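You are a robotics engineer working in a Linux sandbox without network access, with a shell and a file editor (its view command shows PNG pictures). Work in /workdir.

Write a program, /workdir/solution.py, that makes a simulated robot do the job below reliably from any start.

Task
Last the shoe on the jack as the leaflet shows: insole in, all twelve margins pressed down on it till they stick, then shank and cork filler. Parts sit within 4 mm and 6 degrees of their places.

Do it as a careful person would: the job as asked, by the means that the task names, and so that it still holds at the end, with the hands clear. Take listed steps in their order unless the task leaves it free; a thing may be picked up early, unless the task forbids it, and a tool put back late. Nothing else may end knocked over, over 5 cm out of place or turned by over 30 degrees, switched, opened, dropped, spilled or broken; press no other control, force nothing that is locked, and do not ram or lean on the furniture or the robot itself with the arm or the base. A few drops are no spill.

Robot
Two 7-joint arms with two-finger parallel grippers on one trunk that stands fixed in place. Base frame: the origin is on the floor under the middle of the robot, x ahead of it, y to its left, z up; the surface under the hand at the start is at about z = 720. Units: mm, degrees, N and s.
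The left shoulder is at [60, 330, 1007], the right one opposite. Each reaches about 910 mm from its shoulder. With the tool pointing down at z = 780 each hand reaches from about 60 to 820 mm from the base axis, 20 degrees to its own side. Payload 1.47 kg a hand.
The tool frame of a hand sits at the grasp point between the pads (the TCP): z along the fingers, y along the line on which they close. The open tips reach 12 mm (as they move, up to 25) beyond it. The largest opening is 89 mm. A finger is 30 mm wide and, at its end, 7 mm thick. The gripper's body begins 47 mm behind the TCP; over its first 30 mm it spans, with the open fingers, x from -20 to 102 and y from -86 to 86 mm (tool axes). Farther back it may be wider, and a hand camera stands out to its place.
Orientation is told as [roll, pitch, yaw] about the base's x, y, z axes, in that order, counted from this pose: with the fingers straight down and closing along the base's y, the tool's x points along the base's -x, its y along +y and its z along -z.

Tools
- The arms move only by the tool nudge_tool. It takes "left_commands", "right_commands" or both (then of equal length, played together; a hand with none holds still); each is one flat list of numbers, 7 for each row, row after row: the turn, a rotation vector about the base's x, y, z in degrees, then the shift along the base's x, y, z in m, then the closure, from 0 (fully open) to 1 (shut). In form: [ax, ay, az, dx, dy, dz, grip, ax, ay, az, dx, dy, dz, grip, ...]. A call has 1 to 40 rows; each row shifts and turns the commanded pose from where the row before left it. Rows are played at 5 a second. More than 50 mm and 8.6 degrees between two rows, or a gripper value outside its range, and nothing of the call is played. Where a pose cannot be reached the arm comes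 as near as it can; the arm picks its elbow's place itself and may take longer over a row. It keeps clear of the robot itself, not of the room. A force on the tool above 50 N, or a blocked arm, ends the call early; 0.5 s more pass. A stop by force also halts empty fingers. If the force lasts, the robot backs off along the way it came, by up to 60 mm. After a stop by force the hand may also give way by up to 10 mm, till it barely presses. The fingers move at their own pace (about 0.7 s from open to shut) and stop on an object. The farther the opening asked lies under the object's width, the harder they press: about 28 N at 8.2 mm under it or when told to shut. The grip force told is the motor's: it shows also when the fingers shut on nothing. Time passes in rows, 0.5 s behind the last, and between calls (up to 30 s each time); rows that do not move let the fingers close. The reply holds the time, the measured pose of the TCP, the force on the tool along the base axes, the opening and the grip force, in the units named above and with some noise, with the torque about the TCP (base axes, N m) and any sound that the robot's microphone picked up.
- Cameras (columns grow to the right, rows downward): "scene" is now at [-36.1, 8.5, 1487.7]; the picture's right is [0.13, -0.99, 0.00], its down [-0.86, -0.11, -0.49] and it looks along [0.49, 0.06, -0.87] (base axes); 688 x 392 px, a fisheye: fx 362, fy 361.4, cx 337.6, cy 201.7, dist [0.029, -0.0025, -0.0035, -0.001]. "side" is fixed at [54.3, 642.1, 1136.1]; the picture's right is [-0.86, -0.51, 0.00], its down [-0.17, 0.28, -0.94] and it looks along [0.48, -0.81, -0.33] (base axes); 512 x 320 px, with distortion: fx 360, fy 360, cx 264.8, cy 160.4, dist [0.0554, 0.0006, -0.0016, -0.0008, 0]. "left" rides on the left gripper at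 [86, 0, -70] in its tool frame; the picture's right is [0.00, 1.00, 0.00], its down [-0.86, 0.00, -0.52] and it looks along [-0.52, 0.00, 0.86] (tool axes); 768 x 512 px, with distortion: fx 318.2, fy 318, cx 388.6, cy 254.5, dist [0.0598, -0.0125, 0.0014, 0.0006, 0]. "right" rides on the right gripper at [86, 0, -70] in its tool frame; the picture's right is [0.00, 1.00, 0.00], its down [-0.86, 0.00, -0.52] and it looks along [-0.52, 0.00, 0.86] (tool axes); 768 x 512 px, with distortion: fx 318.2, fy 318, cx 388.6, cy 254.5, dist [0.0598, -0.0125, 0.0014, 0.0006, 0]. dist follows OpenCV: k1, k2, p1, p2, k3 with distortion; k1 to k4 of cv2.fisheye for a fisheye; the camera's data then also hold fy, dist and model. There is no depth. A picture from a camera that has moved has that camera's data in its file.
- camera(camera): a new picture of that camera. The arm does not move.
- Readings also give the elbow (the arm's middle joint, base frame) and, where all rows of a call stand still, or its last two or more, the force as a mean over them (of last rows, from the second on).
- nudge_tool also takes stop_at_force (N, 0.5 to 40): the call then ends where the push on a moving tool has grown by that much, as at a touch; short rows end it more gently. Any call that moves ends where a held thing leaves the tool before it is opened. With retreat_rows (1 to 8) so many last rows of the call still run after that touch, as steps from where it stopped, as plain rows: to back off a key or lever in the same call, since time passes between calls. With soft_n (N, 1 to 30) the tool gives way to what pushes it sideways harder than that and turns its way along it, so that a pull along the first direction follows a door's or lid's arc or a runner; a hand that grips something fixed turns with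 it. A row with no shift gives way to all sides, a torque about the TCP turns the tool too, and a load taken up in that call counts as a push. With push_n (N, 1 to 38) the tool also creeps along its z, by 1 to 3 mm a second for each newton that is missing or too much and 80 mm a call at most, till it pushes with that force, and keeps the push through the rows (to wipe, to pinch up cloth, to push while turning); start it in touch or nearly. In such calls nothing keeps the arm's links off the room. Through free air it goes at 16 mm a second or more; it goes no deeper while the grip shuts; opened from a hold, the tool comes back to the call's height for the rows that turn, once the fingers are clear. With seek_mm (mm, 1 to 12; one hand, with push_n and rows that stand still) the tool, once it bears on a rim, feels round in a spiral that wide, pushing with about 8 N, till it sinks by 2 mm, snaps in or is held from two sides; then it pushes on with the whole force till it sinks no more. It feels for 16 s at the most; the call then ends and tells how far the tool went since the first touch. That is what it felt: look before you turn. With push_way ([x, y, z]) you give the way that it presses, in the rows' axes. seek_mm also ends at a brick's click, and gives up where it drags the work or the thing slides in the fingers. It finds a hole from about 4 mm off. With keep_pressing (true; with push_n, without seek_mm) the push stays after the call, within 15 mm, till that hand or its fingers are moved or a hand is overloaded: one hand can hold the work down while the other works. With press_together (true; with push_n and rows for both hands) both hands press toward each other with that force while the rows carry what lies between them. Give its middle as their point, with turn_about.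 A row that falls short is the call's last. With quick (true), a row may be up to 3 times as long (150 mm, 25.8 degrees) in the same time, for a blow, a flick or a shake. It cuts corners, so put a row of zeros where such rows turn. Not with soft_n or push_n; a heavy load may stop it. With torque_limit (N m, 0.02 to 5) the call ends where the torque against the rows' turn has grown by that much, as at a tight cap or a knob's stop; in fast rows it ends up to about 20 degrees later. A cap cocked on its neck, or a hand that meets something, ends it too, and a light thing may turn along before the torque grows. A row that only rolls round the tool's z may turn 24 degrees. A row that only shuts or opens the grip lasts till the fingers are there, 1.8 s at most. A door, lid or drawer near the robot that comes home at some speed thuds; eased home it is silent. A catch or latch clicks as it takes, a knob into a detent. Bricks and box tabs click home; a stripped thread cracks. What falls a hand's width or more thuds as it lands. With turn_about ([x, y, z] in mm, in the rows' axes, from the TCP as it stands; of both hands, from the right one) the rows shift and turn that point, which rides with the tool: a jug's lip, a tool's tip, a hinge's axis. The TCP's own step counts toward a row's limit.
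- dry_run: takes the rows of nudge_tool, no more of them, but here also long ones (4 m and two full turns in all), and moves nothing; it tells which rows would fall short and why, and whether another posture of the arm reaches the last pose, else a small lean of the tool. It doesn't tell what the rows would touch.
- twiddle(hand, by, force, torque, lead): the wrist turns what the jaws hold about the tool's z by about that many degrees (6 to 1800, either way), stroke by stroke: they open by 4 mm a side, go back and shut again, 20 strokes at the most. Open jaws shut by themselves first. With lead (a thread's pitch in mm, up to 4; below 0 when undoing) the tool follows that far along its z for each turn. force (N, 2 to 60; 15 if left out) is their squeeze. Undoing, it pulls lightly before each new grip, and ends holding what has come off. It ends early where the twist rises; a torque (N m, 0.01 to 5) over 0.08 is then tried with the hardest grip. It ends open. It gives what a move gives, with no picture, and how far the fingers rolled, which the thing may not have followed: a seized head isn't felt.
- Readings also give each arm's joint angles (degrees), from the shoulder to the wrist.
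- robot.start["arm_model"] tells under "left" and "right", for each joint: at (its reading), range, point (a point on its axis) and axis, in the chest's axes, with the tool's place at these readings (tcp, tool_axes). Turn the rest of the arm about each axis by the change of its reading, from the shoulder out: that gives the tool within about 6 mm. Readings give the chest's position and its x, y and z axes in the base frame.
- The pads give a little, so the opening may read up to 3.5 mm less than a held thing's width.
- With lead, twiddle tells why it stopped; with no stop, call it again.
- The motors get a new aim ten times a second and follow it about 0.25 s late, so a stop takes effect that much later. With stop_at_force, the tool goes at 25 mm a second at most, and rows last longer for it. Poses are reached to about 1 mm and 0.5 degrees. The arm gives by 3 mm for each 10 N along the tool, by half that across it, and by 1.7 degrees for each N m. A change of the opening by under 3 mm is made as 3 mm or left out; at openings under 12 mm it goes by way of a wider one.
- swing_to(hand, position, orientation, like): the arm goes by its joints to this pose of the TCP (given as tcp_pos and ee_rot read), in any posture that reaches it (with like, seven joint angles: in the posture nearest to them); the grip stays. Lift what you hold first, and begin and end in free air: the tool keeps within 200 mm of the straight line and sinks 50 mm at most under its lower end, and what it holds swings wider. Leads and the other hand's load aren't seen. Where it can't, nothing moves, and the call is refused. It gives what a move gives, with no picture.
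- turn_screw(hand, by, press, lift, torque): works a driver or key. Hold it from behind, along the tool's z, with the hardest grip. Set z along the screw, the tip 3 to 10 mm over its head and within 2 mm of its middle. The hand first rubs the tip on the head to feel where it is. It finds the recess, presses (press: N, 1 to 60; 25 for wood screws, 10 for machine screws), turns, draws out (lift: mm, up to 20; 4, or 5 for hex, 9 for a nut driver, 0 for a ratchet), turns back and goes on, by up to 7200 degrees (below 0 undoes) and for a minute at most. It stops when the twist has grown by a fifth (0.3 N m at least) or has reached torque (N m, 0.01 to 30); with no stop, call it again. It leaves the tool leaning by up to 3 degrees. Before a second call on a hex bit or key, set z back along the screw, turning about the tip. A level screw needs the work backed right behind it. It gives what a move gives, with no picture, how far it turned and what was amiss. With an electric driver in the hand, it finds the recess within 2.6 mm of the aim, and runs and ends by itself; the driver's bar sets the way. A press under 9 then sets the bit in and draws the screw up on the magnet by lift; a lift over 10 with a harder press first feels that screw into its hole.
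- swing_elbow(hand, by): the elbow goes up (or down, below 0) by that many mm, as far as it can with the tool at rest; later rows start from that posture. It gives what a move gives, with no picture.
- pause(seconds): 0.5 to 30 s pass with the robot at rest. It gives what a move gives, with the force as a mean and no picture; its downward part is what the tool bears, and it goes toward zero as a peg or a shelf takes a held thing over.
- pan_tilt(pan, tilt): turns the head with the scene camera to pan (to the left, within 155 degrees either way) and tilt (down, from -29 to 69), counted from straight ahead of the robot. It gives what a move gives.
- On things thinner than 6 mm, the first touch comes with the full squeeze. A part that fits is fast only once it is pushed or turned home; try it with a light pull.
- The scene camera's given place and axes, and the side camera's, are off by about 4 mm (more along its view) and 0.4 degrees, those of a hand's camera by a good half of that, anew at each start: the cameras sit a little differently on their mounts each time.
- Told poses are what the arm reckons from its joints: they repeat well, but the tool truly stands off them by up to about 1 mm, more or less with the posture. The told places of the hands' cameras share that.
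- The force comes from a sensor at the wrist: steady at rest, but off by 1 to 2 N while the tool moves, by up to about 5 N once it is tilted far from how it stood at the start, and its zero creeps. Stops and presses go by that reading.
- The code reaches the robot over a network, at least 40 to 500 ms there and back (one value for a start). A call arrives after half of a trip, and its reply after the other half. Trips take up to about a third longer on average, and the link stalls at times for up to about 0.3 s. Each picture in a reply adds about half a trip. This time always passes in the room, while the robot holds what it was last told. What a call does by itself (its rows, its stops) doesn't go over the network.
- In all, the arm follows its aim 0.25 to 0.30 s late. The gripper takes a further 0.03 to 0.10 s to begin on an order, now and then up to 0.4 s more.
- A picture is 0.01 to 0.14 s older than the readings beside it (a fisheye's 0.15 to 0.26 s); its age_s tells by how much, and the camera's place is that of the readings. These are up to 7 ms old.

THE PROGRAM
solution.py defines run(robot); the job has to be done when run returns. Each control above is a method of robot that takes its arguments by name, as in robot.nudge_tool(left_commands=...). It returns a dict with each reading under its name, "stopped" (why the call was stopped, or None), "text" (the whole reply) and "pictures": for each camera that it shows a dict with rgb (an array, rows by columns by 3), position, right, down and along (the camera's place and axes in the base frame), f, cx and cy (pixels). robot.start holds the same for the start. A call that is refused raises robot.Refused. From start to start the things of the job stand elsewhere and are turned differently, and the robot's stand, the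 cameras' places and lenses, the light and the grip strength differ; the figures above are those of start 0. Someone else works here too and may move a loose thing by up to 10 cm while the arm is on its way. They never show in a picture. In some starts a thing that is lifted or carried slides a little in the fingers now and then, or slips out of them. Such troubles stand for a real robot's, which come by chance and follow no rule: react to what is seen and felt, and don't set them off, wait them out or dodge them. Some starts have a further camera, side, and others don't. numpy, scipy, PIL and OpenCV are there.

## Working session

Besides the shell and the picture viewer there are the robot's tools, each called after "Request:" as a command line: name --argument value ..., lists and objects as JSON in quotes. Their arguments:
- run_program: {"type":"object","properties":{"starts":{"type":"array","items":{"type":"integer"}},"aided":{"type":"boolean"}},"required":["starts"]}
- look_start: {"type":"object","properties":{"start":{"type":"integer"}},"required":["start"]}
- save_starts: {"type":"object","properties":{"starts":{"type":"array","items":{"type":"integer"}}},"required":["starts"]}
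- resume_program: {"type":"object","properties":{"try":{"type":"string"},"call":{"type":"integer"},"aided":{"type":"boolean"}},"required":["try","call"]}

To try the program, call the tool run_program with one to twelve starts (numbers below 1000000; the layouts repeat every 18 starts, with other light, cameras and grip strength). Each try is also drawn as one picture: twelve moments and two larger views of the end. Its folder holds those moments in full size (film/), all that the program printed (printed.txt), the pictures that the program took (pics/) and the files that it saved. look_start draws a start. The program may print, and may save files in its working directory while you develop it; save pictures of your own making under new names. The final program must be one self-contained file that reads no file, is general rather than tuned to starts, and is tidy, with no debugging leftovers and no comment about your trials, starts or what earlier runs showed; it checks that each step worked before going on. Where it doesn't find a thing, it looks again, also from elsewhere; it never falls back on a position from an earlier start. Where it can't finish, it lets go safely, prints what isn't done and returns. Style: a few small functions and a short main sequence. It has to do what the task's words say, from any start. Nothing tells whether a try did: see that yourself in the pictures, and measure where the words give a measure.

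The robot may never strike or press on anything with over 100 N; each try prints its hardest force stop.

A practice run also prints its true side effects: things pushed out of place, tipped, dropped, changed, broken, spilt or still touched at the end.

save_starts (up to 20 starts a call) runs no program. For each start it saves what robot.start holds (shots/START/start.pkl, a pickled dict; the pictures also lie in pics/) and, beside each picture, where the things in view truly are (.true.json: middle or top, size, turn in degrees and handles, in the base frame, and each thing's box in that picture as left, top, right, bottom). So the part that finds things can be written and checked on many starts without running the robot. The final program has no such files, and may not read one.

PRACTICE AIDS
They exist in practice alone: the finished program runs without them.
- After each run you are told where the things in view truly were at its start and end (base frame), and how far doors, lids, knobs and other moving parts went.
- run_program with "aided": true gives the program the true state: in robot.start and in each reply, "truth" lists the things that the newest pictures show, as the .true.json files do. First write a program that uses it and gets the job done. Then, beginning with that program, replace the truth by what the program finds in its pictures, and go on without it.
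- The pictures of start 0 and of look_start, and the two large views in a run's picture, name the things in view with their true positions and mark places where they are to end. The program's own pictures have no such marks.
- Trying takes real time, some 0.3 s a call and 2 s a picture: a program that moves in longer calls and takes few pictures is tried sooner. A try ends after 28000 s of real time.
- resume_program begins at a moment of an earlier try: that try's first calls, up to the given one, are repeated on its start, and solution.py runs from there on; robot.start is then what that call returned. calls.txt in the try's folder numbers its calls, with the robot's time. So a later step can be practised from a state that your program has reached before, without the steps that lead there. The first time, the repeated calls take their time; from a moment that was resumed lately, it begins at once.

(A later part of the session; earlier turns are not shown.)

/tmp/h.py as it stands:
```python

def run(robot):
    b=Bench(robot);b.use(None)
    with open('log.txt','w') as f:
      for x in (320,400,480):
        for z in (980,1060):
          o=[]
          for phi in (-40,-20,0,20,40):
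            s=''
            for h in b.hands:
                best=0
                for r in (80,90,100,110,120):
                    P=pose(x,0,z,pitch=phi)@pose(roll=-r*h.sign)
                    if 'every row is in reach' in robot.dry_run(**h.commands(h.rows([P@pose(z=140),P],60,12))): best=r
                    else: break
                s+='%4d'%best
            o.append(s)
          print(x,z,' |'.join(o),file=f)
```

```bash
cd /workdir && cat src/d_task.py
```

```text
# ---------------------------------------------------------------- finding things

class Bench:
    """The robot's hands and what is known of the shoe and the rests."""

    def __init__(self, robot):
        self.robot = robot
        self.left, self.right = self.hands = Hand(robot, 'left'), Hand(robot, 'right')
        self.shoe, self.shoe_top = None, HINGE + 23
        self.rest, self.rest_slid = None, np.zeros(3)

    def use(self, hand):
        """Make way for this hand."""
        for other in self.hands:
            if other is not hand and not other.park():
                raise Unfinished(f'the {other.side} hand does not get out of the way')
        return hand

    def hands_for(self, frame):
        """Both hands, first the one on the side of the shoe where the frame lies."""
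        return self.hands if relative(frame, self.shoe)[1, 3] > 20 else self.hands[::-1]

    def outward(self, frame):
        """The level direction away from the jack on the frame's side."""
        return self.shoe[:3, 1] * np.sign(relative(frame, self.shoe)[1, 3])

    def note_rest(self, part, found):
        """Learn where a rest stands from the part that lies on it as it was laid out."""
        middle, half_width = part.rest
        self.rest = Block(at_height(levelled(found) @ pose(x=middle), REST_BOARD), (130, half_width))

    def blocks(self):
        """What stands in the way on the table: the jack's base, and the rest that is in use."""
        return [Block(at_height(self.shoe, JACK_BASE), (130, 46)), *filter(None, [self.rest])]

    def overview(self, part, centre, height, radius):
        """Where the head's camera sees the part, roughly."""
        self.use(None)
        view = View(self.robot.camera(camera='scene')['pictures']['scene'])
        view.learn_table_colour(pose(500, 0))
        return search(view, part, centre, height, radius)


def measure_last(hand, rough):
    """The last's pose as this hand sees it, or None."""
    hand.calibrate(rough)
    view = hand.look_from(apply(rough, [-110, 0, 0]), LOOK_HEIGHT, heading(rough))
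    score, guess = search(view, LAST, rough[:2, 3], LAST_TOP, 60)
    if score < 0.3:
        return None
    view = hand.look_from(apply(guess, [-132, 0, 0]), 960, heading(guess))
    found, share = fit_part([view], LAST, guess, (4, 4, .01, 3, .01, .01))
    return found if share > 0.45 else None


def find_shoe(bench):
    for pan in (None, 0, -25, 25):
        if pan is not None:
            bench.robot.pan_tilt(pan=pan, tilt=55)
        score, rough = bench.overview(LAST, (500, 0), LAST_TOP, 400)
        if score < 0.25:
            continue
        for hand in bench.right, bench.left:
            bench.shoe = hand.shoe = measure_last(bench.use(hand), rough)
        if all(hand.shoe is not None for hand in bench.hands):
            return
    raise Unfinished('the last was not found')


def recognise(views, part, centre):
    """The face of the part that is up (itself or its upturned twin) and its pose, or None."""
    best, best_share = None, 0.5
    for roll, level in product((0, 55), (REST_BATTENS, TABLE_TOP, HINGE)):
        for face in [part] if part is SHANK else [part, upturned(part)]:
            score, guess = search(views[0], face, centre, level + part.thickness + roll / 5, 200, roll)
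            for way in {roll, -roll} if score > 0.15 else ():
                found, share = fit_part(views, face, guess @ pose(roll=way), (6, 6, 8, 4, 6, 10), (12, 6, 3, 2))
                if share > best_share and tilt(found) < 85:
                    best, best_share = (face, found), share
        if best_share > 0.9:
            break
    return best


def locate(bench, part, near=None):
    """Look for the part where it was last, where the head sees it, then round the jack."""
    def places():
        if near is not None:
            yield near
        yield bench.overview(part, bench.shoe[:2, 3], REST_BATTENS + part.thickness, 330)[1]
        for along, across in product((0, -170, 120), (-130, 130)):
            yield bench.shoe @ pose(along, across)

    for place in places():
        hand = bench.use(bench.hands_for(place)[0])
        spots = [place[:2, 3] + bench.shoe[:2, 1] * outward * hand.sign - [100, 0] for outward in (35, 130)]
        seen = recognise([hand.look_from(spot, LOOK_HEIGHT) for spot in spots], part, place[:2, 3])
        if seen is not None:
            return seen
    raise Unfinished(f'the {part.name} was not found')


def refit(hand, part, guess, view=None):
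    """The part's pose in a new picture if it lies about as guessed, else None."""
    found, share = fit_part([view or hand.view()], part, guess, (3, 3, 2, 3, 2, 2))
    return found if share > 0.35 else None


# ---------------------------------------------------------------- making room for the gripper

def on_rest(part, found):
    heights = apply(found, rim(part.outline)[0])[:, 2] - part.thickness
    return np.ptp(heights) < 9 and abs(heights.mean() - REST_BATTENS) < 5


def grasp(found, grip, turn):
    """The hand's frame for a grip from the heel (turn 0) or from the toe (180), the fingers upright."""
    x, y, yaw, width = grip
    spot = found @ pose(x, y, 0, yaw + turn)
    yaw, pitch, _ = angles(spot)
    lower_edge = spot[2, 3] - abs(spot[2, 1]) * width / 2
    return pose(*spot[:2, 3], lower_edge, yaw, pitch * (abs(pitch) > 5)) @ pose(z=finger_length(width) - GRIP_DEPTH)


def clearance(bench, frame, opening):
    """The gap between the shoe's outline and those parts of the gripper that go below its top."""
    knuckle = np.interp(opening, [8, 30, 64, OPEN], [56, 65, 78.5, 86])
    boxes = [(0, 15, opening / 2 + 8, -25), (0, 9, knuckle, 40), (0, 37, 52, 47),
             (-52, 53, 22, 65), (30, 30, 35, 80)]
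    points = apply(frame, np.vstack([SQUARE * [long, wide, 0] + [x, 0, z] for x, long, wide, z in boxes]))
    low = apply(np.linalg.inv(bench.shoe), points[points[:, 2] < bench.shoe_top])
    return min((-cv2.pointPolygonTest(np.float32(SOLE), (x, y), True) for x, y, _ in low), default=99)


def has_room(bench, found, grip, turn, spare):
    """Whether the gripper keeps off the shoe, and its fingers off what stands higher than the part."""
    frame, opening = grasp(found, grip, turn), grip[3] + 7
    fingers = apply(frame, SQUARE * [15, opening / 2 + 8, 0] + [0, 0, GRIP_DEPTH - finger_length(opening)])
    higher = [block for block in bench.blocks() if block.frame[2, 3] > fingers[:, 2].mean() - 3]
    return (all(gap(fingers, block) > spare for block in higher)
            and clearance(bench, frame, opening) > spare + (7 if bench.shoe_top > HINGE + 10 else 4))


def can_slide(bench, part, found, shift):
    """Whether the part may be slid that far: on its rest, with its rest, or over the free table."""
    def keeps_off(points, block, by):
        return gap(points + shift, block) > min(gap(points, block) - 1, by)

    if on_rest(part, found):
        if part.name == INSOLE.name:
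            return gap(found[:3, 3] + shift, Block(bench.rest.frame, (45, 20))) < 0
        board = apply(bench.rest.frame, SQUARE * [*bench.rest.size, 0])
        return np.linalg.norm(bench.rest_slid + shift) < REST_TRAVEL and keeps_off(board, bench.blocks()[0], 5)
    edge = apply(found, rim(part.outline)[0])
    beside = [Block(bench.shoe @ pose(*at), (200, 400)) for at in ((-390, 0), (0, 635), (0, -635), (380, 0))]
    return (all(keeps_off(edge, block, -3) for block in bench.blocks() + beside[3:])
            and all(keeps_off(found[:3, 3], block, 0) for block in beside[:3]))


def slides(bench, part, found):
    """The shifts that sliding the part can give, the shortest first, each with its first stretch."""
    downhill = found[:2, 2] @ bench.shoe[:2, :2] * (tilt(found) > 15)
    queue, seen = [(0, (0, 0), None)], {(0, 0)}
    while queue:
        _, cell, stretch = heappop(queue)
        shift = 5 * bench.shoe[:3, :2] @ cell
        if can_slide(bench, part, found, shift):
            stretch = shift if np.linalg.norm(shift) < 60 else stretch
            yield shift, stretch
            for near in set(product(*((at - 1, at, at + 1) for at in cell))) - seen:
                seen.add(near)
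                heappush(queue, (np.hypot(*near) - downhill @ near, near, stretch))


def plan(bench, part, found, place, stuck):
    """A hand, a grip that reaches both part and place, and the slide that has to come first, if any."""
    @lru_cache
    def reaches(hand, grip, turn):
        take, give = (grasp(at, grip, turn) @ pose(yaw=-4 * hand.sign) for at in (found, hand.shoe @ place))
        return hand.reaches(at_height(take, TRAVEL_HEIGHT), take, at_height(give, TRAVEL_HEIGHT), give)

    options = [(grip, turn) for turn in (0, 180) for grip in part.grips]
    on_shoe, must_slide = found[2, 3] > LAST_TOP - 10, stuck or tilt(found) > 28
    for hand in map(bench.use, bench.hands_for(found)):
        for option in options:
            if (on_shoe or not must_slide and has_room(bench, found, *option, 0)) and reaches(hand, *option):
                return hand, option, None
        for shift, stretch in slides(bench, part, found):
            for option in options if np.linalg.norm(shift) > 12 * must_slide else ():
                if has_room(bench, pose(*shift) @ found, *option, 5) and reaches(hand, *option):
                    return hand, option, stretch
    return None


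def rub(hand, touch, force, motion=None, step=3):
    """Press with the shut fingertips at the touch, and take what lies there along by the motion."""
    hand.opening = 0
    if hand.travel(at_height(touch, TRAVEL_HEIGHT)) and hand.feel(raised(touch, 15)):
        if not hand.feel(raised(touch, -8), step=1.5, force=1.5):
            hand.press(force)
            if motion is not None:
                hand.press(force, motion @ hand.frame(), step=step)
    hand.rise()


def slide(bench, hand, spot, shift, force):
    """Slide the thing whose top and heading the spot gives, leaning the hand away from the shoe."""
    for lean in range(0, 41, 10):
        touch = touching(spot[:3, 3], hand.easy_yaw(wrap(heading(spot), 180)), bench.outward(spot), lean)
        way = [pose(*by * shift) @ touch for by in (0, 0.5, 1)]
        if min(clearance(bench, at, 0) for at in way) > 9 and hand.reaches(at_height(touch, TRAVEL_HEIGHT), *way):
            return rub(hand, touch, force, pose(*shift))
    raise Unfinished('a part lies too near the jack')


def slide_rest(bench, hand, shift):
    slide(bench, hand, bench.rest.frame, shift, 8)
    bench.rest = Block(pose(*0.8 * shift) @ bench.rest.frame, bench.rest.size)
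    bench.rest_slid = bench.rest_slid + shift


def make_room(bench, hand, part, found, shift):
    """Slide the part by the shift; a filler that lies on its rest goes along with the rest."""
    if part.name == INSOLE.name:
        slide(bench, hand, found @ pose(x=-37), shift, 3)
    elif on_rest(part, found):
        slide_rest(bench, hand, shift)
    else:
        slide(bench, hand, found, shift, 3)


def widen_gap(bench, part):
    """Slide the rest away from the jack as far as it may go, to free a part that lies between them."""
    by = REST_TRAVEL - np.linalg.norm(bench.rest_slid)
    if bench.rest is None or by < 8:
        raise Unfinished(f'the gripper finds no way to the {part.name}')
    slide_rest(bench, bench.use(bench.hands_for(bench.rest.frame)[0]), by * bench.outward(bench.rest.frame))


# ---------------------------------------------------------------- picking and placing

def take(hand, part, found, grip, turn):
    """Grip the part and lift it; its pose in the hand, or None with the hand empty."""
    hand.opening, over = grip[3] + 7, raised(grasp(found, grip, turn), 32)
    if not (hand.travel(at_height(over, TRAVEL_HEIGHT)) and hand.feel(over, 5)):
        return None
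    seen = refit(hand, part, found)
    if seen is None or distance(seen, found) > 6:
        return None
    target = grasp(seen, grip, turn)
    hand.feel(raised(target, 20), step=4)
    hand.feel(target, step=2, force=3)
    if hand.frame()[2, 3] > target[2, 3] + GRIP_DEPTH - 2:
        return None
    hand.grip(grip[3] - 10)
    hand.taken_from = hand.frame()
    hand.move(raised(hand.frame(), 20), step=5)
    held = refit(hand, part, hand.frame() @ relative(seen, hand.taken_from)) if hand.holds() else None
    if held is None:
        hand.feel(raised(hand.taken_from, 1), step=2)
        hand.let_go()
        return None
    return relative(held, hand.frame())


def hand_over(giver, taker, part, held, turn):
    """Pass a part that is held face down to the other hand; its pose in that hand, or None."""
    meeting, askew = pose(400, 0, 1050), np.degrees(np.arctan2(-held[1, 2], held[2, 2]))
    if not giver.travel(meeting @ pose(pitch=22, roll=-90 * giver.sign - askew / 2), step=25):
        return None
    x, y, yaw, width = part.handle
    grip, taker.opening = pose(x, y, finger_length(width) - GRIP_DEPTH, yaw + turn), width + 20
    face = giver.frame() @ held @ pose(z=-part.thickness, roll=180)
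    away = face @ grip @ pose(z=130)
    face = refit(taker, part, face) if taker.travel(away) and taker.feel(face @ grip @ pose(z=32), 5) else None
    if face is not None and taker.feel(face @ grip, step=2):
        taker.grip(width - 10)
    if not taker.holds():
        taker.grip(width + 20)
        taker.move(away, step=15)
        return None
    held = relative(face, taker.frame())
    giver.grip(giver.opening + 30)
    giver.move(giver.frame() @ pose(z=130), step=15)
    return held if giver.park() and taker.move(meeting, step=25) else None


def pick(bench, part, place, near):
    """Find the part and take it; the hand, and the part's pose in that hand."""
    stuck = False
    for _ in range(14):
        face, found = locate(bench, part, near)
        if on_rest(part, found) and (near is None or bench.rest is None or gap(found[:3, 3], bench.rest) > 0):
            bench.note_rest(part, found)
        way = plan(bench, face, found, place, stuck)
        near, stuck = found, False
        if way is None:
            widen_gap(bench, part)
            continue
        hand, (grip, turn), shift = way
        if shift is not None:
            make_room(bench, hand, face, found, shift)
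            continue
        held = take(hand, face, found, grip, turn)
        stuck = held is None
        if held is not None and face is not part:
            giver, hand = hand, bench.left if hand is bench.right else bench.right
            held = hand_over(giver, hand, part, held, turn)
            if held is None:
                bench.use(giver).put_back()
        if held is not None:
            return hand, held
    raise Unfinished(f'the {part.name} could not be picked up')


def put(hand, part, held, place):
    """Bring the held part down over its place and let it go; False if it is lost on the way."""
    target = raised(hand.shoe @ place, 12 if part is INSOLE else 0)
    over = raised(target @ np.linalg.inv(held), 36)
    if not hand.move(at_height(hand.frame(), over[2, 3]), over, step=25) and hand.holds():
        raise Unfinished(f'the way to the shoe is blocked for the {part.name}')
    for height, step in ((16, 4), (0, 1)):
        if not hand.holds():
            break
        seen = refit(hand, part, hand.frame() @ held)
        if seen is not None:
            held = relative(seen, hand.frame())
        if not hand.feel(raised(target @ np.linalg.inv(held), height), step, force=2):
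            break
    kept = hand.holds()
    hand.let_go()
    return kept


def inspect(hand, part, target):
    """The part's pose counted from the target, or None if it does not lie about there."""
    heel = part.outline[:, 0].min()
    view = hand.look_from(apply(target, [heel, 0, 0]), 900 - 0.42 * heel, heading(target))
    seen = refit(hand, part, target, view)
    if seen is None or distance(seen, target) > 6:
        seen = refit(hand, part, search(view, part, target[:2, 3], target[2, 3], 20)[1], view)
    if seen is None or distance(seen, target) > 20 or tilt(seen) > 8:
        return None
    error = relative(seen, target)
    return error if abs(error[2, 3]) < 7 and abs(heading(error)) < 20 else None


def close_enough(error, play, turn):
    return np.linalg.norm(error[:2, 3] / play) < 1 and abs(heading(error)) < turn and error[2, 3] < 2


def settle(hand, part, place):
    """Check the part in the shoe and slide it to its place; False if it has to be taken again."""
    target, yaw = hand.shoe @ place, heading(hand.frame())
    if part is not INSOLE:
        rub(hand, touching(target[:3, 3], yaw), 4)
    error, slack = inspect(hand, part, target), 0.4
    for _ in range(4):
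        if error is None or close_enough(error, part.play, 2.5):
            break
        way = -error[:2, 3] / (np.linalg.norm(error[:2, 3]) + 1e-6)
        start = target @ pose(*error[:2, 3], 0, heading(error))
        rub(hand, touching(start[:3, 3], yaw), 2.5, target @ pose(*way * slack) @ np.linalg.inv(start), 1)
        error = inspect(hand, part, target)
        if error is not None:
            slack = np.clip(slack - error[:2, 3] @ way, 0, 2.5)
    return error is not None and close_enough(error, 3, 4.5)


def lay(bench, part, place):
    """Lay the part in its place, which is told in the last's frame."""
    near = None
    for _ in range(5):
        hand, held = pick(bench, part, place, near)
        if put(hand, part, held, place) and settle(hand, part, place):
            return
        near = hand.frame()
    raise Unfinished(f'the {part.name} is not in its place')


# ---------------------------------------------------------------- the job

def hinge_frame(shoe, margin):
    return shoe @ pose(*margin[:2], HINGE - LAST_TOP, margin[2])


def fold(hand, margin):
    """Sweep a margin inward with the shut fingertips and press it down; False if out of reach."""
    hinge = hinge_frame(hand.shoe, margin)
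    across = wrap(margin[2], 180)
    yaw = hand.easy_yaw(heading(hand.shoe) + (across if abs(across) < 45 else 0))
    side = hand.shoulder - hinge[:2, 3]
    for lean in (0, 8, 14, 20, 26):
        tool = touching(np.zeros(3), yaw, side, lean)
        front = (apply(tool, FINGERTIPS) @ hinge[:3, 1]).max()
        path = [pose(*apply(hinge, [0, inward, up])) @ tool
                for inward, up in ((-17 - front, 35), (-17 - front, 12), (-front, 12), (9, 6), (9, 35))]
        if hand.reaches(pose(*-12 * side / np.linalg.norm(side)) @ path[0], *path):
            break
    else:
        return False
    hand.opening = 0
    if hand.move(at_height(hand.frame(), max(path[0][2, 3], hand.frame()[2, 3])), path[0]):
        if hand.move(*path[1:4], step=5, stop_at_force=8):
            hand.press(10)
        hand.move(at_height(hand.frame(), path[4][2, 3]), step=15)
    return True


def standing_margins(hand, margins):
    """The margins beside which the insole still shows."""
    middle = np.mean([x for x, _, _ in margins.values()])
    view = hand.look_from(apply(hand.shoe, [max(middle - 70, -132), 0, 0]), 930, heading(hand.shoe))
    likeness = view.likeness(INSOLE)
    patch = np.array([[(along, inward, 3) for along in range(-6, 7, 2)] for inward in range(8, 13)])
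    return [name for name, margin in margins.items()
            if sample(likeness, view.project(apply(hinge_frame(hand.shoe, margin), patch))).mean() > 0.15]


def last_margins(bench):
    for margins in MARGINS:
        standing = list(margins)
        for _ in range(3):
            for name in standing:
                if not any(fold(bench.use(hand), margins[name]) for hand in (bench.right, bench.left)):
                    raise Unfinished(f'the {name} margin is out of reach')
            standing = standing_margins(bench.use(bench.right), margins)
            if not standing:
                break
        else:
            raise Unfinished(f'margins that do not stick: {", ".join(standing)}')
    bench.shoe_top = HINGE + 4


def find_rivets(hand):
    """The seated insole's pose in the last's frame, measured by its rivets."""
    insole = hand.shoe @ pose(z=INSOLE.thickness)
    for along in (-90, -110, -75):
        view = hand.look_from(apply(insole, [along, 0, 0]), 890, heading(insole))
        found, share = fit_part([view], INSOLE._replace(outline=None), insole,
                                (2, 2, .01, .7, .01, .01), (12, 6, 3, 2))
        if share > 0.5:
            return relative(found, hand.shoe)
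    raise Unfinished('the rivets were not found')


def lay_insole(bench):
    lay(bench, INSOLE, pose(z=INSOLE.thickness))
    bench.rest, bench.rest_slid = None, np.zeros(3)


def lay_shank(bench):
    lay(bench, SHANK, find_rivets(bench.use(bench.right)) @ pose(*SHANK_ON_INSOLE))


def lay_cork(bench):
    lay(bench, CORK, pose(*CORK_ON_LAST))


def run(robot):
    bench = Bench(robot)
    steps = {'insole': lay_insole, 'margins': last_margins, 'shank': lay_shank, 'cork filler': lay_cork}
    try:
        find_shoe(bench)
        for name, step in list(steps.items()):
            step(bench)
            del steps[name]
    except (Unfinished, robot.Refused) as reason:
        print(f'Not done: {", ".join(steps)} ({reason})')
    for hand in bench.hands:
        hand.put_back()
        hand.park()
```

```bash
cd /workdir && cat dev/build.sh dev/bdrop.sh dev/drop.py dev/hook.py dev/log.sh dev/sum.sh; ls runs | tail -30
```

```text
#!/bin/bash
cd /workdir; cat src/a_head.py src/b_vision.py src/c_motion.py src/d_task.py $1 > solution.py; python3 -c "import ast;ast.parse(open('solution.py').read())"
#!/bin/bash
cd /workdir; (cat dev/hook.py; echo SEED=${1:-0}; cat dev/drop.py) > /tmp/h.py; bash dev/build.sh /tmp/h.py

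# ---- simulated drops
_put0=put;_rng=[None];_left={'insole':1,'shank':1,'cork filler':2}
def put(hand,part,held,place):
    if _rng[0] is None: _rng[0]=np.random.default_rng(int(abs(sum(hand.robot.start['left_joint angles']))*10)+SEED)
    if _left[part.name]>0 and hand.frame()[2,3]<830:
        _left[part.name]-=1
        over=raised(hand.shoe@place@np.linalg.inv(held),36+12*(part is INSOLE));up=at_height(hand.frame(),over[2,3])
        A,B,C=(hand.coordinates(f) for f in(hand.frame(),up,over));l1=np.linalg.norm((B-A)[:3]);l2=np.linalg.norm((C-B)[:3]);s=_rng[0].uniform(0.6*l1,l1+0.85*l2)
        if s<l1: hand.move(pose(*A+(B-A)*s/l1),step=25)
        else: hand.move(up,pose(*B+(C-B)*(s-l1)/l2),step=25)
        at=_par(relative(hand.frame()@held,hand.shoe))[:3]
        hand.grip(hand.opening+22);hand.move(rest=5);hand.let_go()
        print(_S['n'],'DROP',part.name,'at',at)
        return False
    return _put0(hand,part,held,place)


# ================= dev hook
import pickle as _pk
np.set_printoptions(precision=1,suppress=True,linewidth=200)
_NAME={'insole':'riveted insole board','shank':'wooden shank','cork filler':'cork filler'}
_S=dict(all={},n=0,truth={},t=0,fits=[])
def _par(M): return np.r_[M[:3,3],Rotation.from_matrix(M[:3,:3]).as_euler('xyz',degrees=True)[::-1]]
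class _R:
    def __init__(s,r): s._r=r; s.start=r.start; s.Refused=r.Refused
    def __getattr__(s,k):
        f=getattr(s._r,k)
        def g(**kw):
            _S['n']+=1;r=f(**kw)
            if k=='camera': _S['pic']=_S['n'];_S['k']=_S.get('k',-1)+1
            if r.get('truth'): _S['truth']={t['name']:t for t in r['truth']};_S.setdefault('all',{}).update(_S['truth'])
            if k=='nudge_tool':
                h='left' if 'left_commands' in kw else 'right';_S['t']=r['t']
                short=[str(v)[:70] for q,v in r.items() if 'out of reach' in q]
                if short: print(' ',_S['n'],'SHORT',short)
                if r['stopped'] or short or ('push_n' in kw and (kw['push_n']!=10 or abs(r[h+'_wrist_force'][2]-10)>2.5 or abs(r[h+'_ee_rot'][1])>2)) or 'sound' in r['text'].lower() or 'heard' in r['text'].lower():
                    ex=[l[:90] for l in r['text'].split('\n') if not l.startswith(('t:','left','right','chest','head','stop'))]
                    print(' ',_S['n'],'t',r['t'],h,r[h+'_tcp_pos'],r[h+'_ee_rot'],'F',r[h+'_wrist_force'],'w',r[h+'_gripper_width'],(r['stopped'] or '').replace('the force on the tool changed by as much as','touch'+' '*99)[11:110].strip(),ex or '')
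            return r
        return g
def _wrap(name,show):
    f=globals()[name]
    def g(*a,**k):
        r=f(*a,**k);show(r,*a,**k);return r
    globals()[name]=g
def _err(part,P):
    t=_S['truth'].get(_NAME.get(part.name))
    return f"true {t['centre']} yaw {t['yaw']} tilt {t['tilt']}" if t else ''
def _fit(r,views,part,guess,*a):
    P,s=r
    if len(views)==1: print(_S['n'],'fit',part.name,_par(P),'share %.2f'%s,_err(part,P))
    _S['fits'].append(dict(pic=_S['pic'],k=_S['k'],part=part.name,up=not any(part.outline is o for o in(SOLE,CORK_SHAPE,SHANK_SHAPE,None)),rivets=part.outline is None,frame=views[-1].frame,frames=[v.frame for v in views],table=views[0].table_colour,guess=guess,P=P,share=s,truth=_S['truth'],args=a))
_wrap('fit_part',_fit)
_wrap('fit_mount',lambda r,*a:print(_S['n'],'mount',_par(r[0]),round(r[1],2)))
def _rec(r,views,part,c):
    F=[f for f in _S['fits'] if f['pic']==_S['pic']]
    best=[max([f['share'] for f in F if f['up']==u],default=0) for u in(False,True)]
    print(_S['n'],'recognise',part.name,None if r is None else('DOWN' if r[0] is not part else 'up'),'' if r is None else _par(r[1]),'shares %.2f %.2f'%tuple(best),len(F),_err(part,None))
_wrap('recognise',_rec)
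_wrap('plan',lambda r,b,p,f,pl,st:print(_S['n'],'plan NONE',_par(relative(f,b.shoe))) if r is None else print(_S['n'],'plan',r[0].side,r[1][0][0],r[1][1],'shift',None if r[2] is None else r[2][:2]@b.shoe[:2,:2],'at',_par(relative(f,b.shoe))[[0,1,3]],'clear %.1f'%clearance(b,grasp(f,*r[1]),r[1][0][3]+7),'stuck' if st else ''))
_wrap('take',lambda r,h,p,*a:print(_S['n'],'took',p.name,'w',h.read('gripper_width'),None if r is None else _par(r)))
_wrap('hand_over',lambda r,g,h,p,*a:print(_S['n'],'handed',p.name,'w',h.read('gripper_width'),None if r is None else _par(r)))
_wrap('put',lambda r,h,p,held,place,*a:print(_S['n'],'put',p.name,r,'place',_par(h.shoe@place)))
_wrap('settle',lambda r,h,p,*a:print(_S['n'],'settle',p.name,r))
_wrap('rub',lambda r,h,t,f,m=None,*a,**k:print(_S['n'],'rub',_par(t),f,None if m is None else _par(m@t)-_par(t)))
_wrap('find_rivets',lambda r,h:print(_S['n'],'rivets',_par(r)))
def _keep(r,b):
    _S.setdefault('states',{})[_S['n']]=dict(shoe=b.shoe,shoe_top=b.shoe_top,rest_slid=b.rest_slid,rest=b.rest and tuple(b.rest),hands=[{k:getattr(h,k) for k in('opening','mount','table_colour','shoe')} for h in b.hands]);print(_S['n'],'STATE')
    _pk.dump(_S['states'],open('states.pkl','wb'))
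for _n in('find_shoe','lay_insole','last_margins','lay_shank'): _wrap(_n,_keep)
_wrap('standing_margins',lambda r,*a:print(_S['n'],'standing',r,{k[10:-7]:v['now'] for k,v in _S['truth'].items() if 'now' in v and k[10:-7] in a[1]}))
def _end(robot):
    T={t['name']:t for t in robot.camera(camera='scene').get('truth',[])};T={**_S['all'],**T}
    A,B=[],[]
    for g in MARGINS:
        for n,m in g.items():
            t=T.get(f'jack shoe {n} margin')
            if t: A.append(complex(m[0],29 if n=='inner waist' else m[1]));B.append(complex(*t['pivot'][:2]))
    if not A: return
    A=np.array(A);B=np.array(B);r=((B-B.mean())*np.conj(A-A.mean())).sum();y=45*round(np.degrees(np.angle(r))/45);r=np.exp(1j*np.radians(y));c=B.mean()-r*A.mean()
    o=[]
    for n,p in(('riveted insole board',0),('wooden shank',-37-2.4j),('cork filler',72.8-.3j)):
        t=T[n];e=(complex(*t['centre'][:2])-c)/r-p;o.append('%s(%.1f,%.1f z%d y%d t%d)'%(n[:1],e.real,e.imag,t['centre'][2],t['yaw']-y,t['tilt']))
    print('END t%d'%_S['t'],*o,'up',[k[10:-7] for k,t in T.items() if t.get('now',0)>2 and 'margin' in k])
_run=run
def run(robot):
    import sys,io,contextlib
    with open('log.txt','w') as f,contextlib.redirect_stdout(f):
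        try: _run(_R(robot));_end(robot)
        finally: _pk.dump(_S['fits'],open('fits.pkl','wb'))
    print([l for l in open('log.txt') if 'Not done' in l])
#!/bin/bash
# condensed log of a run: dev/log.sh RUN [pattern to drop]
grep -v "standing \[\]\|STATE\|mount\|fit last\|rivets\|${2:-zzzz}" /workdir/runs/$1/log.txt | sed -e 's/  */ /g;s/\[ /[/g;s/ \]/]/g;s/row [0-9]* ([a-z]* hand)://;s/; the commanded.*//;s/, /,/g' | cut -c1-150
#!/bin/bash
cd /workdir; p=${1:-$(ls runs | tail -1 | cut -c1-3)}
for d in $(ls -d runs/${p}_* | sort -t't' -k3 -n); do echo "$(basename $d) plans $(grep -c ' plan ' $d/log.txt) took $(grep -c ' took ' $d/log.txt) slides $(grep -c 'shift \[' $d/log.txt) handed $(grep -c ' handed ' $d/log.txt) fix $(grep -c ' rub .* 2.5 ' $d/log.txt) short $(grep -c SHORT $d/log.txt) lost $(grep -c 'left the tool' $d/log.txt) $(grep -h 'END\|Not done' $d/log.txt | tr '\n' ' ') $(grep -h Error $d/printed.txt)"; done
021_start7
022_start1008
022_start2017
022_start3027
022_start4040
022_start5055
022_start6046
023_start1
023_start10
023_start15
023_start17
023_start3
023_start8
024_start112
024_start203
024_start295
024_start369
024_start408
024_start553
025_start553
026_start2017
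026_start408
026_start553
027_start408
027_start553
028_start1
028_start15
028_start3
028_start8
029_start1
```

```bash
cd /workdir && bash dev/bdrop.sh 0 && tail -3 solution.py
```

```text
        print(_S['n'],'DROP',part.name,'at',at)
        return False
    return _put0(hand,part,held,place)
```

Request:
run_program --starts '[1,3,15,17]' --aided true

```text
start 1: the program ran to its end; ended at 535 s after 276 calls; force stops 0; side effects: none; picture: runs/030_start1/film.png
truly, at the start (base frame, mm): riveted insole board middle [428.0, 123.0, 754.0], turned 16.0 degrees; wooden shank middle [321.0, -200.0, 752.0], turned 16.0 degrees; cork filler middle [463.0, -161.0, 752.0], turned 16.0 degrees; jack shoe inner waist margin middle [393.0, 8.0, 848.0], turned to 102.0 degrees (shut 0.0, open 102.0); jack shoe inner quarter margin middle [329.0, 9.0, 847.0], turned to 102.0 degrees (shut 0.0, open 102.0); jack shoe inner ball margin middle [462.0, 22.0, 849.0], turned to 102.0 degrees (shut 0.0, open 102.0); jack shoe inner heel corner margin middle [284.0, 6.0, 847.0], turned to 102.0 degrees (shut 0.0, open 102.0); jack shoe outer waist margin middle [393.0, -65.0, 847.0], turned to 102.0 degrees (shut 0.0, open 102.0); jack shoe outer quarter margin middle [328.0, -61.0, 846.0], turned to 102.0 degrees (shut 0.0, open 102.0); jack shoe heel back margin middle [266.0, -25.0, 847.0], turned to 102.0 degrees (shut 0.0, open 102.0); jack shoe inner toe margin middle [525.0, 14.0, 847.0], turned to 102.0 degrees (shut 0.0, open 102.0); jack shoe outer heel corner margin middle [284.0, -55.0, 847.0], turned to 102.0 degrees (shut 0.0, open 102.0); jack shoe outer ball margin middle [464.0, -74.0, 848.0], turned to 102.0 degrees (shut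 0.0, open 102.0); jack shoe outer toe margin middle [525.0, -58.0, 847.0], turned to 102.0 degrees (shut 0.0, open 102.0); jack shoe toe tip margin middle [558.0, -22.0, 846.0], turned to 102.0 degrees (shut 0.0, open 102.0); insole rest middle [428.0, 123.0, 735.0], turned 16.0 degrees
truly, at the end (base frame, mm): riveted insole board middle [412.0, -25.0, 838.0], turned 0.0 degrees; wooden shank middle [374.0, -27.0, 839.0], turned 0.0 degrees; cork filler middle [507.0, -98.0, 741.0], turned -63.0 degrees; jack shoe outer quarter margin middle [329.0, -48.0, 839.0], turned to 0.5 degrees (shut 0.0, open 102.0); filler rest middle [398.0, -178.0, 735.0], turned 16.0 degrees; jack shoe outer waist margin middle [394.0, -52.0, 839.0], turned to 0.5 degrees (shut 0.0, open 102.0); jack shoe outer heel corner margin middle [291.0, -43.0, 839.0], turned to 0.5 degrees (shut 0.0, open 102.0); jack shoe outer ball margin middle [464.0, -59.0, 839.0], turned to 0.5 degrees (shut 0.0, open 102.0); insole rest middle [429.0, 164.0, 735.0], turned 12.0 degrees; jack shoe heel back margin middle [280.0, -25.0, 839.0], turned to 0.5 degrees (shut 0.0, open 102.0); lasted black shoe middle [515.0, 590.0, 786.0], turned -90.0 degrees; jack shoe inner heel corner margin middle [291.0, -7.0, 839.0], turned to 0.5 degrees (shut 0.0, open 102.0); jack shoe inner quarter margin middle [328.0, -4.0, 839.0], turned to 0.5 degrees (shut 0.0, open 102.0); jack shoe inner waist margin middle [394.0, -7.0, 839.0], turned to 0.5 degrees (shut 0.0, open 102.0); jack shoe outer toe margin middle [520.0, -47.0, 839.0], turned to 0.5 degrees (shut 0.0, open 102.0); jack shoe inner ball margin middle [465.0, 7.0, 839.0], turned to 0.6 degrees (shut 0.0, open 102.0)
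truly, parts that move: jack shoe inner waist margin turns from 0 (shut) to 102 (open) degrees: 102 at the start, -0 to 105.3 on the way, 0.5 at the end; jack shoe inner quarter margin turns from 0 (shut) to 102 (open) degrees: 102 at the start, -0 to 113.1 on the way, 0.5 at the end; jack shoe inner ball margin turns from 0 (shut) to 102 (open) degrees: 102 at the start, -0 to 102.3 on the way, 0.6 at the end; jack shoe inner heel corner margin turns from 0 (shut) to 102 (open) degrees: 102 at the start, -0 to 102 on the way, 0.5 at the end; jack shoe outer waist margin turns from 0 (shut) to 102 (open) degrees: 102 at the start, -0 to 102 on the way, 0.5 at the end; jack shoe outer quarter margin turns from 0 (shut) to 102 (open) degrees: 102 at the start, -0 to 103 on the way, 0.5 at the end; jack shoe heel back margin turns from 0 (shut) to 102 (open) degrees: 102 at the start, -0 to 102 on the way, 0.5 at the end; jack shoe inner toe margin turns from 0 (shut) to 102 (open) degrees: 102 at the start, -0 to 102 on the way, 0.5 at the end
['Not done: cork filler (a part lies too near the jack)\n']

start 3: the program ran to its end; ended at 803 s after 466 calls; force stops 0; side effects: none; picture: runs/030_start3/film.png
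truly, at the start (base frame, mm): riveted insole board middle [388.0, 123.0, 754.0], turned -12.0 degrees; wooden shank middle [390.0, -208.0, 752.0], turned -20.0 degrees; cork filler middle [527.0, -260.0, 752.0], turned -20.0 degrees; jack shoe inner ball margin middle [462.0, -28.0, 849.0], turned to 102.0 degrees (shut 0.0, open 102.0); jack shoe inner waist margin middle [393.0, -42.0, 848.0], turned to 102.0 degrees (shut 0.0, open 102.0); jack shoe inner toe margin middle [525.0, -36.0, 847.0], turned to 102.0 degrees (shut 0.0, open 102.0); jack shoe inner quarter margin middle [329.0, -41.0, 847.0], turned to 102.0 degrees (shut 0.0, open 102.0); jack shoe toe tip margin middle [558.0, -72.0, 846.0], turned to 102.0 degrees (shut 0.0, open 102.0); jack shoe outer toe margin middle [525.0, -108.0, 847.0], turned to 102.0 degrees (shut 0.0, open 102.0); jack shoe outer waist margin middle [393.0, -115.0, 847.0], turned to 102.0 degrees (shut 0.0, open 102.0); jack shoe inner heel corner margin middle [284.0, -44.0, 847.0], turned to 102.0 degrees (shut 0.0, open 102.0); jack shoe outer ball margin middle [464.0, -124.0, 848.0], turned to 102.0 degrees (shut 0.0, open 102.0); jack shoe outer quarter margin middle [329.0, -111.0, 846.0], turned to 102.0 degrees (shut 0.0, open 102.0); jack shoe outer heel corner margin middle [284.0, -105.0, 847.0], turned to 102.0 degrees (shut 0.0, open 102.0); jack shoe heel back margin middle [266.0, -75.0, 847.0], turned to 102.0 degrees (shut 0.0, open 102.0); insole rest middle [388.0, 124.0, 735.0], turned -12.0 degrees
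truly, at the end (base frame, mm): riveted insole board middle [411.0, -75.0, 838.0], turned 0.0 degrees; wooden shank middle [375.0, -77.0, 839.0], turned 0.0 degrees; cork filler middle [486.0, -77.0, 839.0], turned 0.0 degrees; jack shoe outer quarter margin middle [329.0, -98.0, 839.0], turned to 0.5 degrees (shut 0.0, open 102.0); jack shoe outer waist margin middle [394.0, -102.0, 839.0], turned to 0.5 degrees (shut 0.0, open 102.0); jack shoe outer heel corner margin middle [291.0, -93.0, 839.0], turned to 0.5 degrees (shut 0.0, open 102.0); jack shoe outer ball margin middle [464.0, -109.0, 839.0], turned to 0.5 degrees (shut 0.0, open 102.0); jack shoe heel back margin middle [280.0, -75.0, 839.0], turned to 0.5 degrees (shut 0.0, open 102.0); jack shoe inner heel corner margin middle [291.0, -57.0, 839.0], turned to 0.5 degrees (shut 0.0, open 102.0); jack shoe inner quarter margin middle [328.0, -54.0, 839.0], turned to 0.5 degrees (shut 0.0, open 102.0); jack shoe inner waist margin middle [394.0, -57.0, 839.0], turned to 0.5 degrees (shut 0.0, open 102.0); filler rest middle [473.0, -242.0, 735.0], turned -20.0 degrees; lasted black shoe middle [515.0, 540.0, 786.0], turned -90.0 degrees; jack shoe outer toe margin middle [520.0, -97.0, 839.0], turned to 0.5 degrees (shut 0.0, open 102.0); jack shoe inner ball margin middle [465.0, -43.0, 839.0], turned to 0.5 degrees (shut 0.0, open 102.0); insole rest middle [388.0, 124.0, 735.0], turned -12.0 degrees
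truly, parts that move: jack shoe inner ball margin turns from 0 (shut) to 102 (open) degrees: 102 at the start, -0 to 103.3 on the way, 0.5 at the end; jack shoe inner waist margin turns from 0 (shut) to 102 (open) degrees: 102 at the start, -0 to 105.9 on the way, 0.5 at the end; jack shoe inner toe margin turns from 0 (shut) to 102 (open) degrees: 102 at the start, -0 to 102 on the way, 0.5 at the end; jack shoe inner quarter margin turns from 0 (shut) to 102 (open) degrees: 102 at the start, -0 to 110.8 on the way, 0.5 at the end; jack shoe toe tip margin turns from 0 (shut) to 102 (open) degrees: 102 at the start, -0 to 102 on the way, 0.5 at the end; jack shoe outer toe margin turns from 0 (shut) to 102 (open) degrees: 102 at the start, -0 to 102 on the way, 0.5 at the end; jack shoe outer waist margin turns from 0 (shut) to 102 (open) degrees: 102 at the start, -0 to 102 on the way, 0.5 at the end; jack shoe inner heel corner margin turns from 0 (shut) to 102 (open) degrees: 102 at the start, -0 to 102 on the way, 0.5 at the end
[]

start 15: the program ran to its end; ended at 551 s after 332 calls; force stops 0; side effects: none; picture: runs/030_start15/film.png
truly, at the start (base frame, mm): riveted insole board middle [417.0, 132.0, 754.0], turned 7.0 degrees; wooden shank middle [397.0, -172.0, 752.0], turned -16.0 degrees; cork filler middle [538.0, -214.0, 752.0], turned -16.0 degrees; jack shoe inner ball margin middle [512.0, -28.0, 849.0], turned to 102.0 degrees (shut 0.0, open 102.0); jack shoe inner waist margin middle [443.0, -42.0, 848.0], turned to 102.0 degrees (shut 0.0, open 102.0); jack shoe inner quarter margin middle [379.0, -41.0, 847.0], turned to 102.0 degrees (shut 0.0, open 102.0); jack shoe inner toe margin middle [575.0, -36.0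, 847.0], turned to 102.0 degrees (shut 0.0, open 102.0); jack shoe inner heel corner margin middle [334.0, -44.0, 847.0], turned to 102.0 degrees (shut 0.0, open 102.0); jack shoe outer heel corner margin middle [334.0, -105.0, 847.0], turned to 102.0 degrees (shut 0.0, open 102.0); jack shoe outer quarter margin middle [379.0, -111.0, 846.0], turned to 102.0 degrees (shut 0.0, open 102.0); jack shoe heel back margin middle [316.0, -75.0, 847.0], turned to 102.0 degrees (shut 0.0, open 102.0); jack shoe outer waist margin middle [443.0, -115.0, 847.0], turned to 102.0 degrees (shut 0.0, open 102.0); jack shoe outer ball margin middle [514.0, -124.0, 848.0], turned to 102.0 degrees (shut 0.0, open 102.0); jack shoe toe tip margin middle [608.0, -72.0, 846.0], turned to 102.0 degrees (shut 0.0, open 102.0); insole rest middle [417.0, 132.0, 735.0], turned 7.0 degrees; jack shoe outer toe margin middle [575.0, -108.0, 847.0], turned to 102.0 degrees (shut 0.0, open 102.0)
truly, at the end (base frame, mm): riveted insole board middle [463.0, -76.0, 838.0], turned 0.0 degrees; wooden shank middle [425.0, -78.0, 839.0], turned 0.0 degrees; cork filler middle [536.0, -76.0, 839.0], turned 0.0 degrees; jack shoe outer quarter margin middle [379.0, -98.0, 839.0], turned to 0.5 degrees (shut 0.0, open 102.0); jack shoe outer heel corner margin middle [341.0, -93.0, 839.0], turned to 0.5 degrees (shut 0.0, open 102.0); jack shoe outer waist margin middle [444.0, -102.0, 839.0], turned to 0.5 degrees (shut 0.0, open 102.0); jack shoe heel back margin middle [330.0, -75.0, 839.0], turned to 0.5 degrees (shut 0.0, open 102.0); jack shoe inner heel corner margin middle [341.0, -57.0, 839.0], turned to 0.5 degrees (shut 0.0, open 102.0); jack shoe inner quarter margin middle [378.0,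 -54.0, 839.0], turned to 0.5 degrees (shut 0.0, open 102.0); jack shoe outer ball margin middle [514.0, -109.0, 839.0], turned to 0.5 degrees (shut 0.0, open 102.0); filler rest middle [475.0, -234.0, 735.0], turned -18.0 degrees; jack shoe inner waist margin middle [444.0, -57.0, 839.0], turned to 0.5 degrees (shut 0.0, open 102.0); insole rest middle [417.0, 132.0, 735.0], turned 7.0 degrees; lasted black shoe middle [565.0, 540.0, 786.0], turned -90.0 degrees; jack shoe outer toe margin middle [570.0, -97.0, 839.0], turned to 0.5 degrees (shut 0.0, open 102.0); jack shoe inner ball margin middle [515.0, -43.0, 839.0], turned to 0.5 degrees (shut 0.0, open 102.0)
truly, parts that move: jack shoe inner ball margin turns from 0 (shut) to 102 (open) degrees: 102 at the start, -0 to 102 on the way, 0.5 at the end; jack shoe inner waist margin turns from 0 (shut) to 102 (open) degrees: 102 at the start, -0 to 102 on the way, 0.5 at the end; jack shoe inner quarter margin turns from 0 (shut) to 102 (open) degrees: 102 at the start, -0 to 102 on the way, 0.5 at the end; jack shoe inner toe margin turns from 0 (shut) to 102 (open) degrees: 102 at the start, -0 to 102 on the way, 0.5 at the end; jack shoe inner heel corner margin turns from 0 (shut) to 102 (open) degrees: 102 at the start, -0 to 103.7 on the way, 0.5 at the end; jack shoe outer heel corner margin turns from 0 (shut) to 102 (open) degrees: 102 at the start, -0 to 102.6 on the way, 0.5 at the end; jack shoe outer quarter margin turns from 0 (shut) to 102 (open) degrees: 102 at the start, -0 to 102 on the way, 0.5 at the end; jack shoe heel back margin turns from 0 (shut) to 102 (open) degrees: 102 at the start, -0 to 102 on the way, 0.5 at the end
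[]

start 17: the program ran to its end; ended at 740 s after 442 calls; force stops 1, the hardest at 50 N; side effects: none; picture: runs/030_start17/film.png
truly, at the start (base frame, mm): riveted insole board middle [445.0, 53.0, 754.0], turned -6.0 degrees; wooden shank middle [330.0, -318.0, 752.0], turned 14.0 degrees; cork filler middle [473.0, -283.0, 752.0], turned 14.0 degrees; jack shoe inner quarter margin middle [379.0, -91.0, 847.0], turned to 102.0 degrees (shut 0.0, open 102.0); jack shoe inner waist margin middle [443.0, -92.0, 848.0], turned to 102.0 degrees (shut 0.0, open 102.0); jack shoe inner heel corner margin middle [334.0, -94.0, 847.0], turned to 102.0 degrees (shut 0.0, open 102.0); jack shoe inner ball margin middle [512.0, -78.0, 849.0], turned to 102.0 degrees (shut 0.0, open 102.0); jack shoe heel back margin middle [316.0, -125.0, 847.0], turned to 102.0 degrees (shut 0.0, open 102.0); jack shoe outer quarter margin middle [379.0, -161.0, 846.0], turned to 102.0 degrees (shut 0.0, open 102.0); jack shoe outer heel corner margin middle [334.0, -155.0, 847.0], turned to 102.0 degrees (shut 0.0, open 102.0); jack shoe outer waist margin middle [443.0, -165.0, 847.0], turned to 102.0 degrees (shut 0.0, open 102.0); jack shoe inner toe margin middle [575.0, -86.0, 847.0], turned to 102.0 degrees (shut 0.0, open 102.0); jack shoe outer ball margin middle [514.0, -174.0, 848.0], turned to 102.0 degrees (shut 0.0, open 102.0); jack shoe outer toe margin middle [575.0, -158.0, 847.0], turned to 102.0 degrees (shut 0.0, open 102.0); jack shoe toe tip margin middle [608.0, -122.0, 846.0], turned to 102.0 degrees (shut 0.0, open 102.0); insole rest middle [445.0, 54.0, 735.0], turned -6.0 degrees
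truly, at the end (base frame, mm): riveted insole board middle [462.0, -125.0, 838.0], turned 0.0 degrees; wooden shank middle [425.0, -127.0, 839.0], turned 0.0 degrees; cork filler middle [534.0, -126.0, 839.0], turned 0.0 degrees; jack shoe outer heel corner margin middle [341.0, -143.0, 839.0], turned to 0.5 degrees (shut 0.0, open 102.0); jack shoe outer quarter margin middle [379.0, -148.0, 839.0], turned to 0.5 degrees (shut 0.0, open 102.0); jack shoe heel back margin middle [330.0, -125.0, 839.0], turned to 0.5 degrees (shut 0.0, open 102.0); jack shoe outer waist margin middle [444.0, -152.0, 839.0], turned to 0.5 degrees (shut 0.0, open 102.0); jack shoe inner heel corner margin middle [341.0, -107.0, 839.0], turned to 0.5 degrees (shut 0.0, open 102.0); jack shoe inner quarter margin middle [378.0, -104.0, 839.0], turned to 0.5 degrees (shut 0.0, open 102.0); filler rest middle [409.0, -302.0, 735.0], turned 12.0 degrees; jack shoe outer ball margin middle [514.0, -159.0, 839.0], turned to 0.5 degrees (shut 0.0, open 102.0); jack shoe inner waist margin middle [444.0, -107.0, 839.0], turned to 0.5 degrees (shut 0.0, open 102.0); lasted black shoe middle [565.0, 490.0, 786.0], turned -90.0 degrees; jack shoe outer toe margin middle [570.0, -147.0, 839.0], turned to 0.6 degrees (shut 0.0, open 102.0); jack shoe inner ball margin middle [515.0, -93.0, 839.0], turned to 0.5 degrees (shut 0.0, open 102.0); jack shoe inner toe margin middle [570.0, -98.0, 839.0], turned to 0.5 degrees (shut 0.0, open 102.0)
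truly, parts that move: jack shoe inner quarter margin turns from 0 (shut) to 102 (open) degrees: 102 at the start, -0 to 102 on the way, 0.5 at the end; jack shoe inner waist margin turns from 0 (shut) to 102 (open) degrees: 102 at the start, -0 to 113.9 on the way, 0.5 at the end; jack shoe inner heel corner margin turns from 0 (shut) to 102 (open) degrees: 102 at the start, -0 to 102 on the way, 0.5 at the end; jack shoe inner ball margin turns from 0 (shut) to 102 (open) degrees: 102 at the start, -0 to 102 on the way, 0.5 at the end; jack shoe heel back margin turns from 0 (shut) to 102 (open) degrees: 102 at the start, -0 to 102 on the way, 0.5 at the end; jack shoe outer quarter margin turns from 0 (shut) to 102 (open) degrees: 102 at the start, -0 to 102 on the way, 0.5 at the end; jack shoe outer heel corner margin turns from 0 (shut) to 102 (open) degrees: 102 at the start, -0 to 102 on the way, 0.5 at the end; jack shoe outer waist margin turns from 0 (shut) to 102 (open) degrees: 102 at the start, -0 to 116.9 on the way, 0.5 at the end
[]
```

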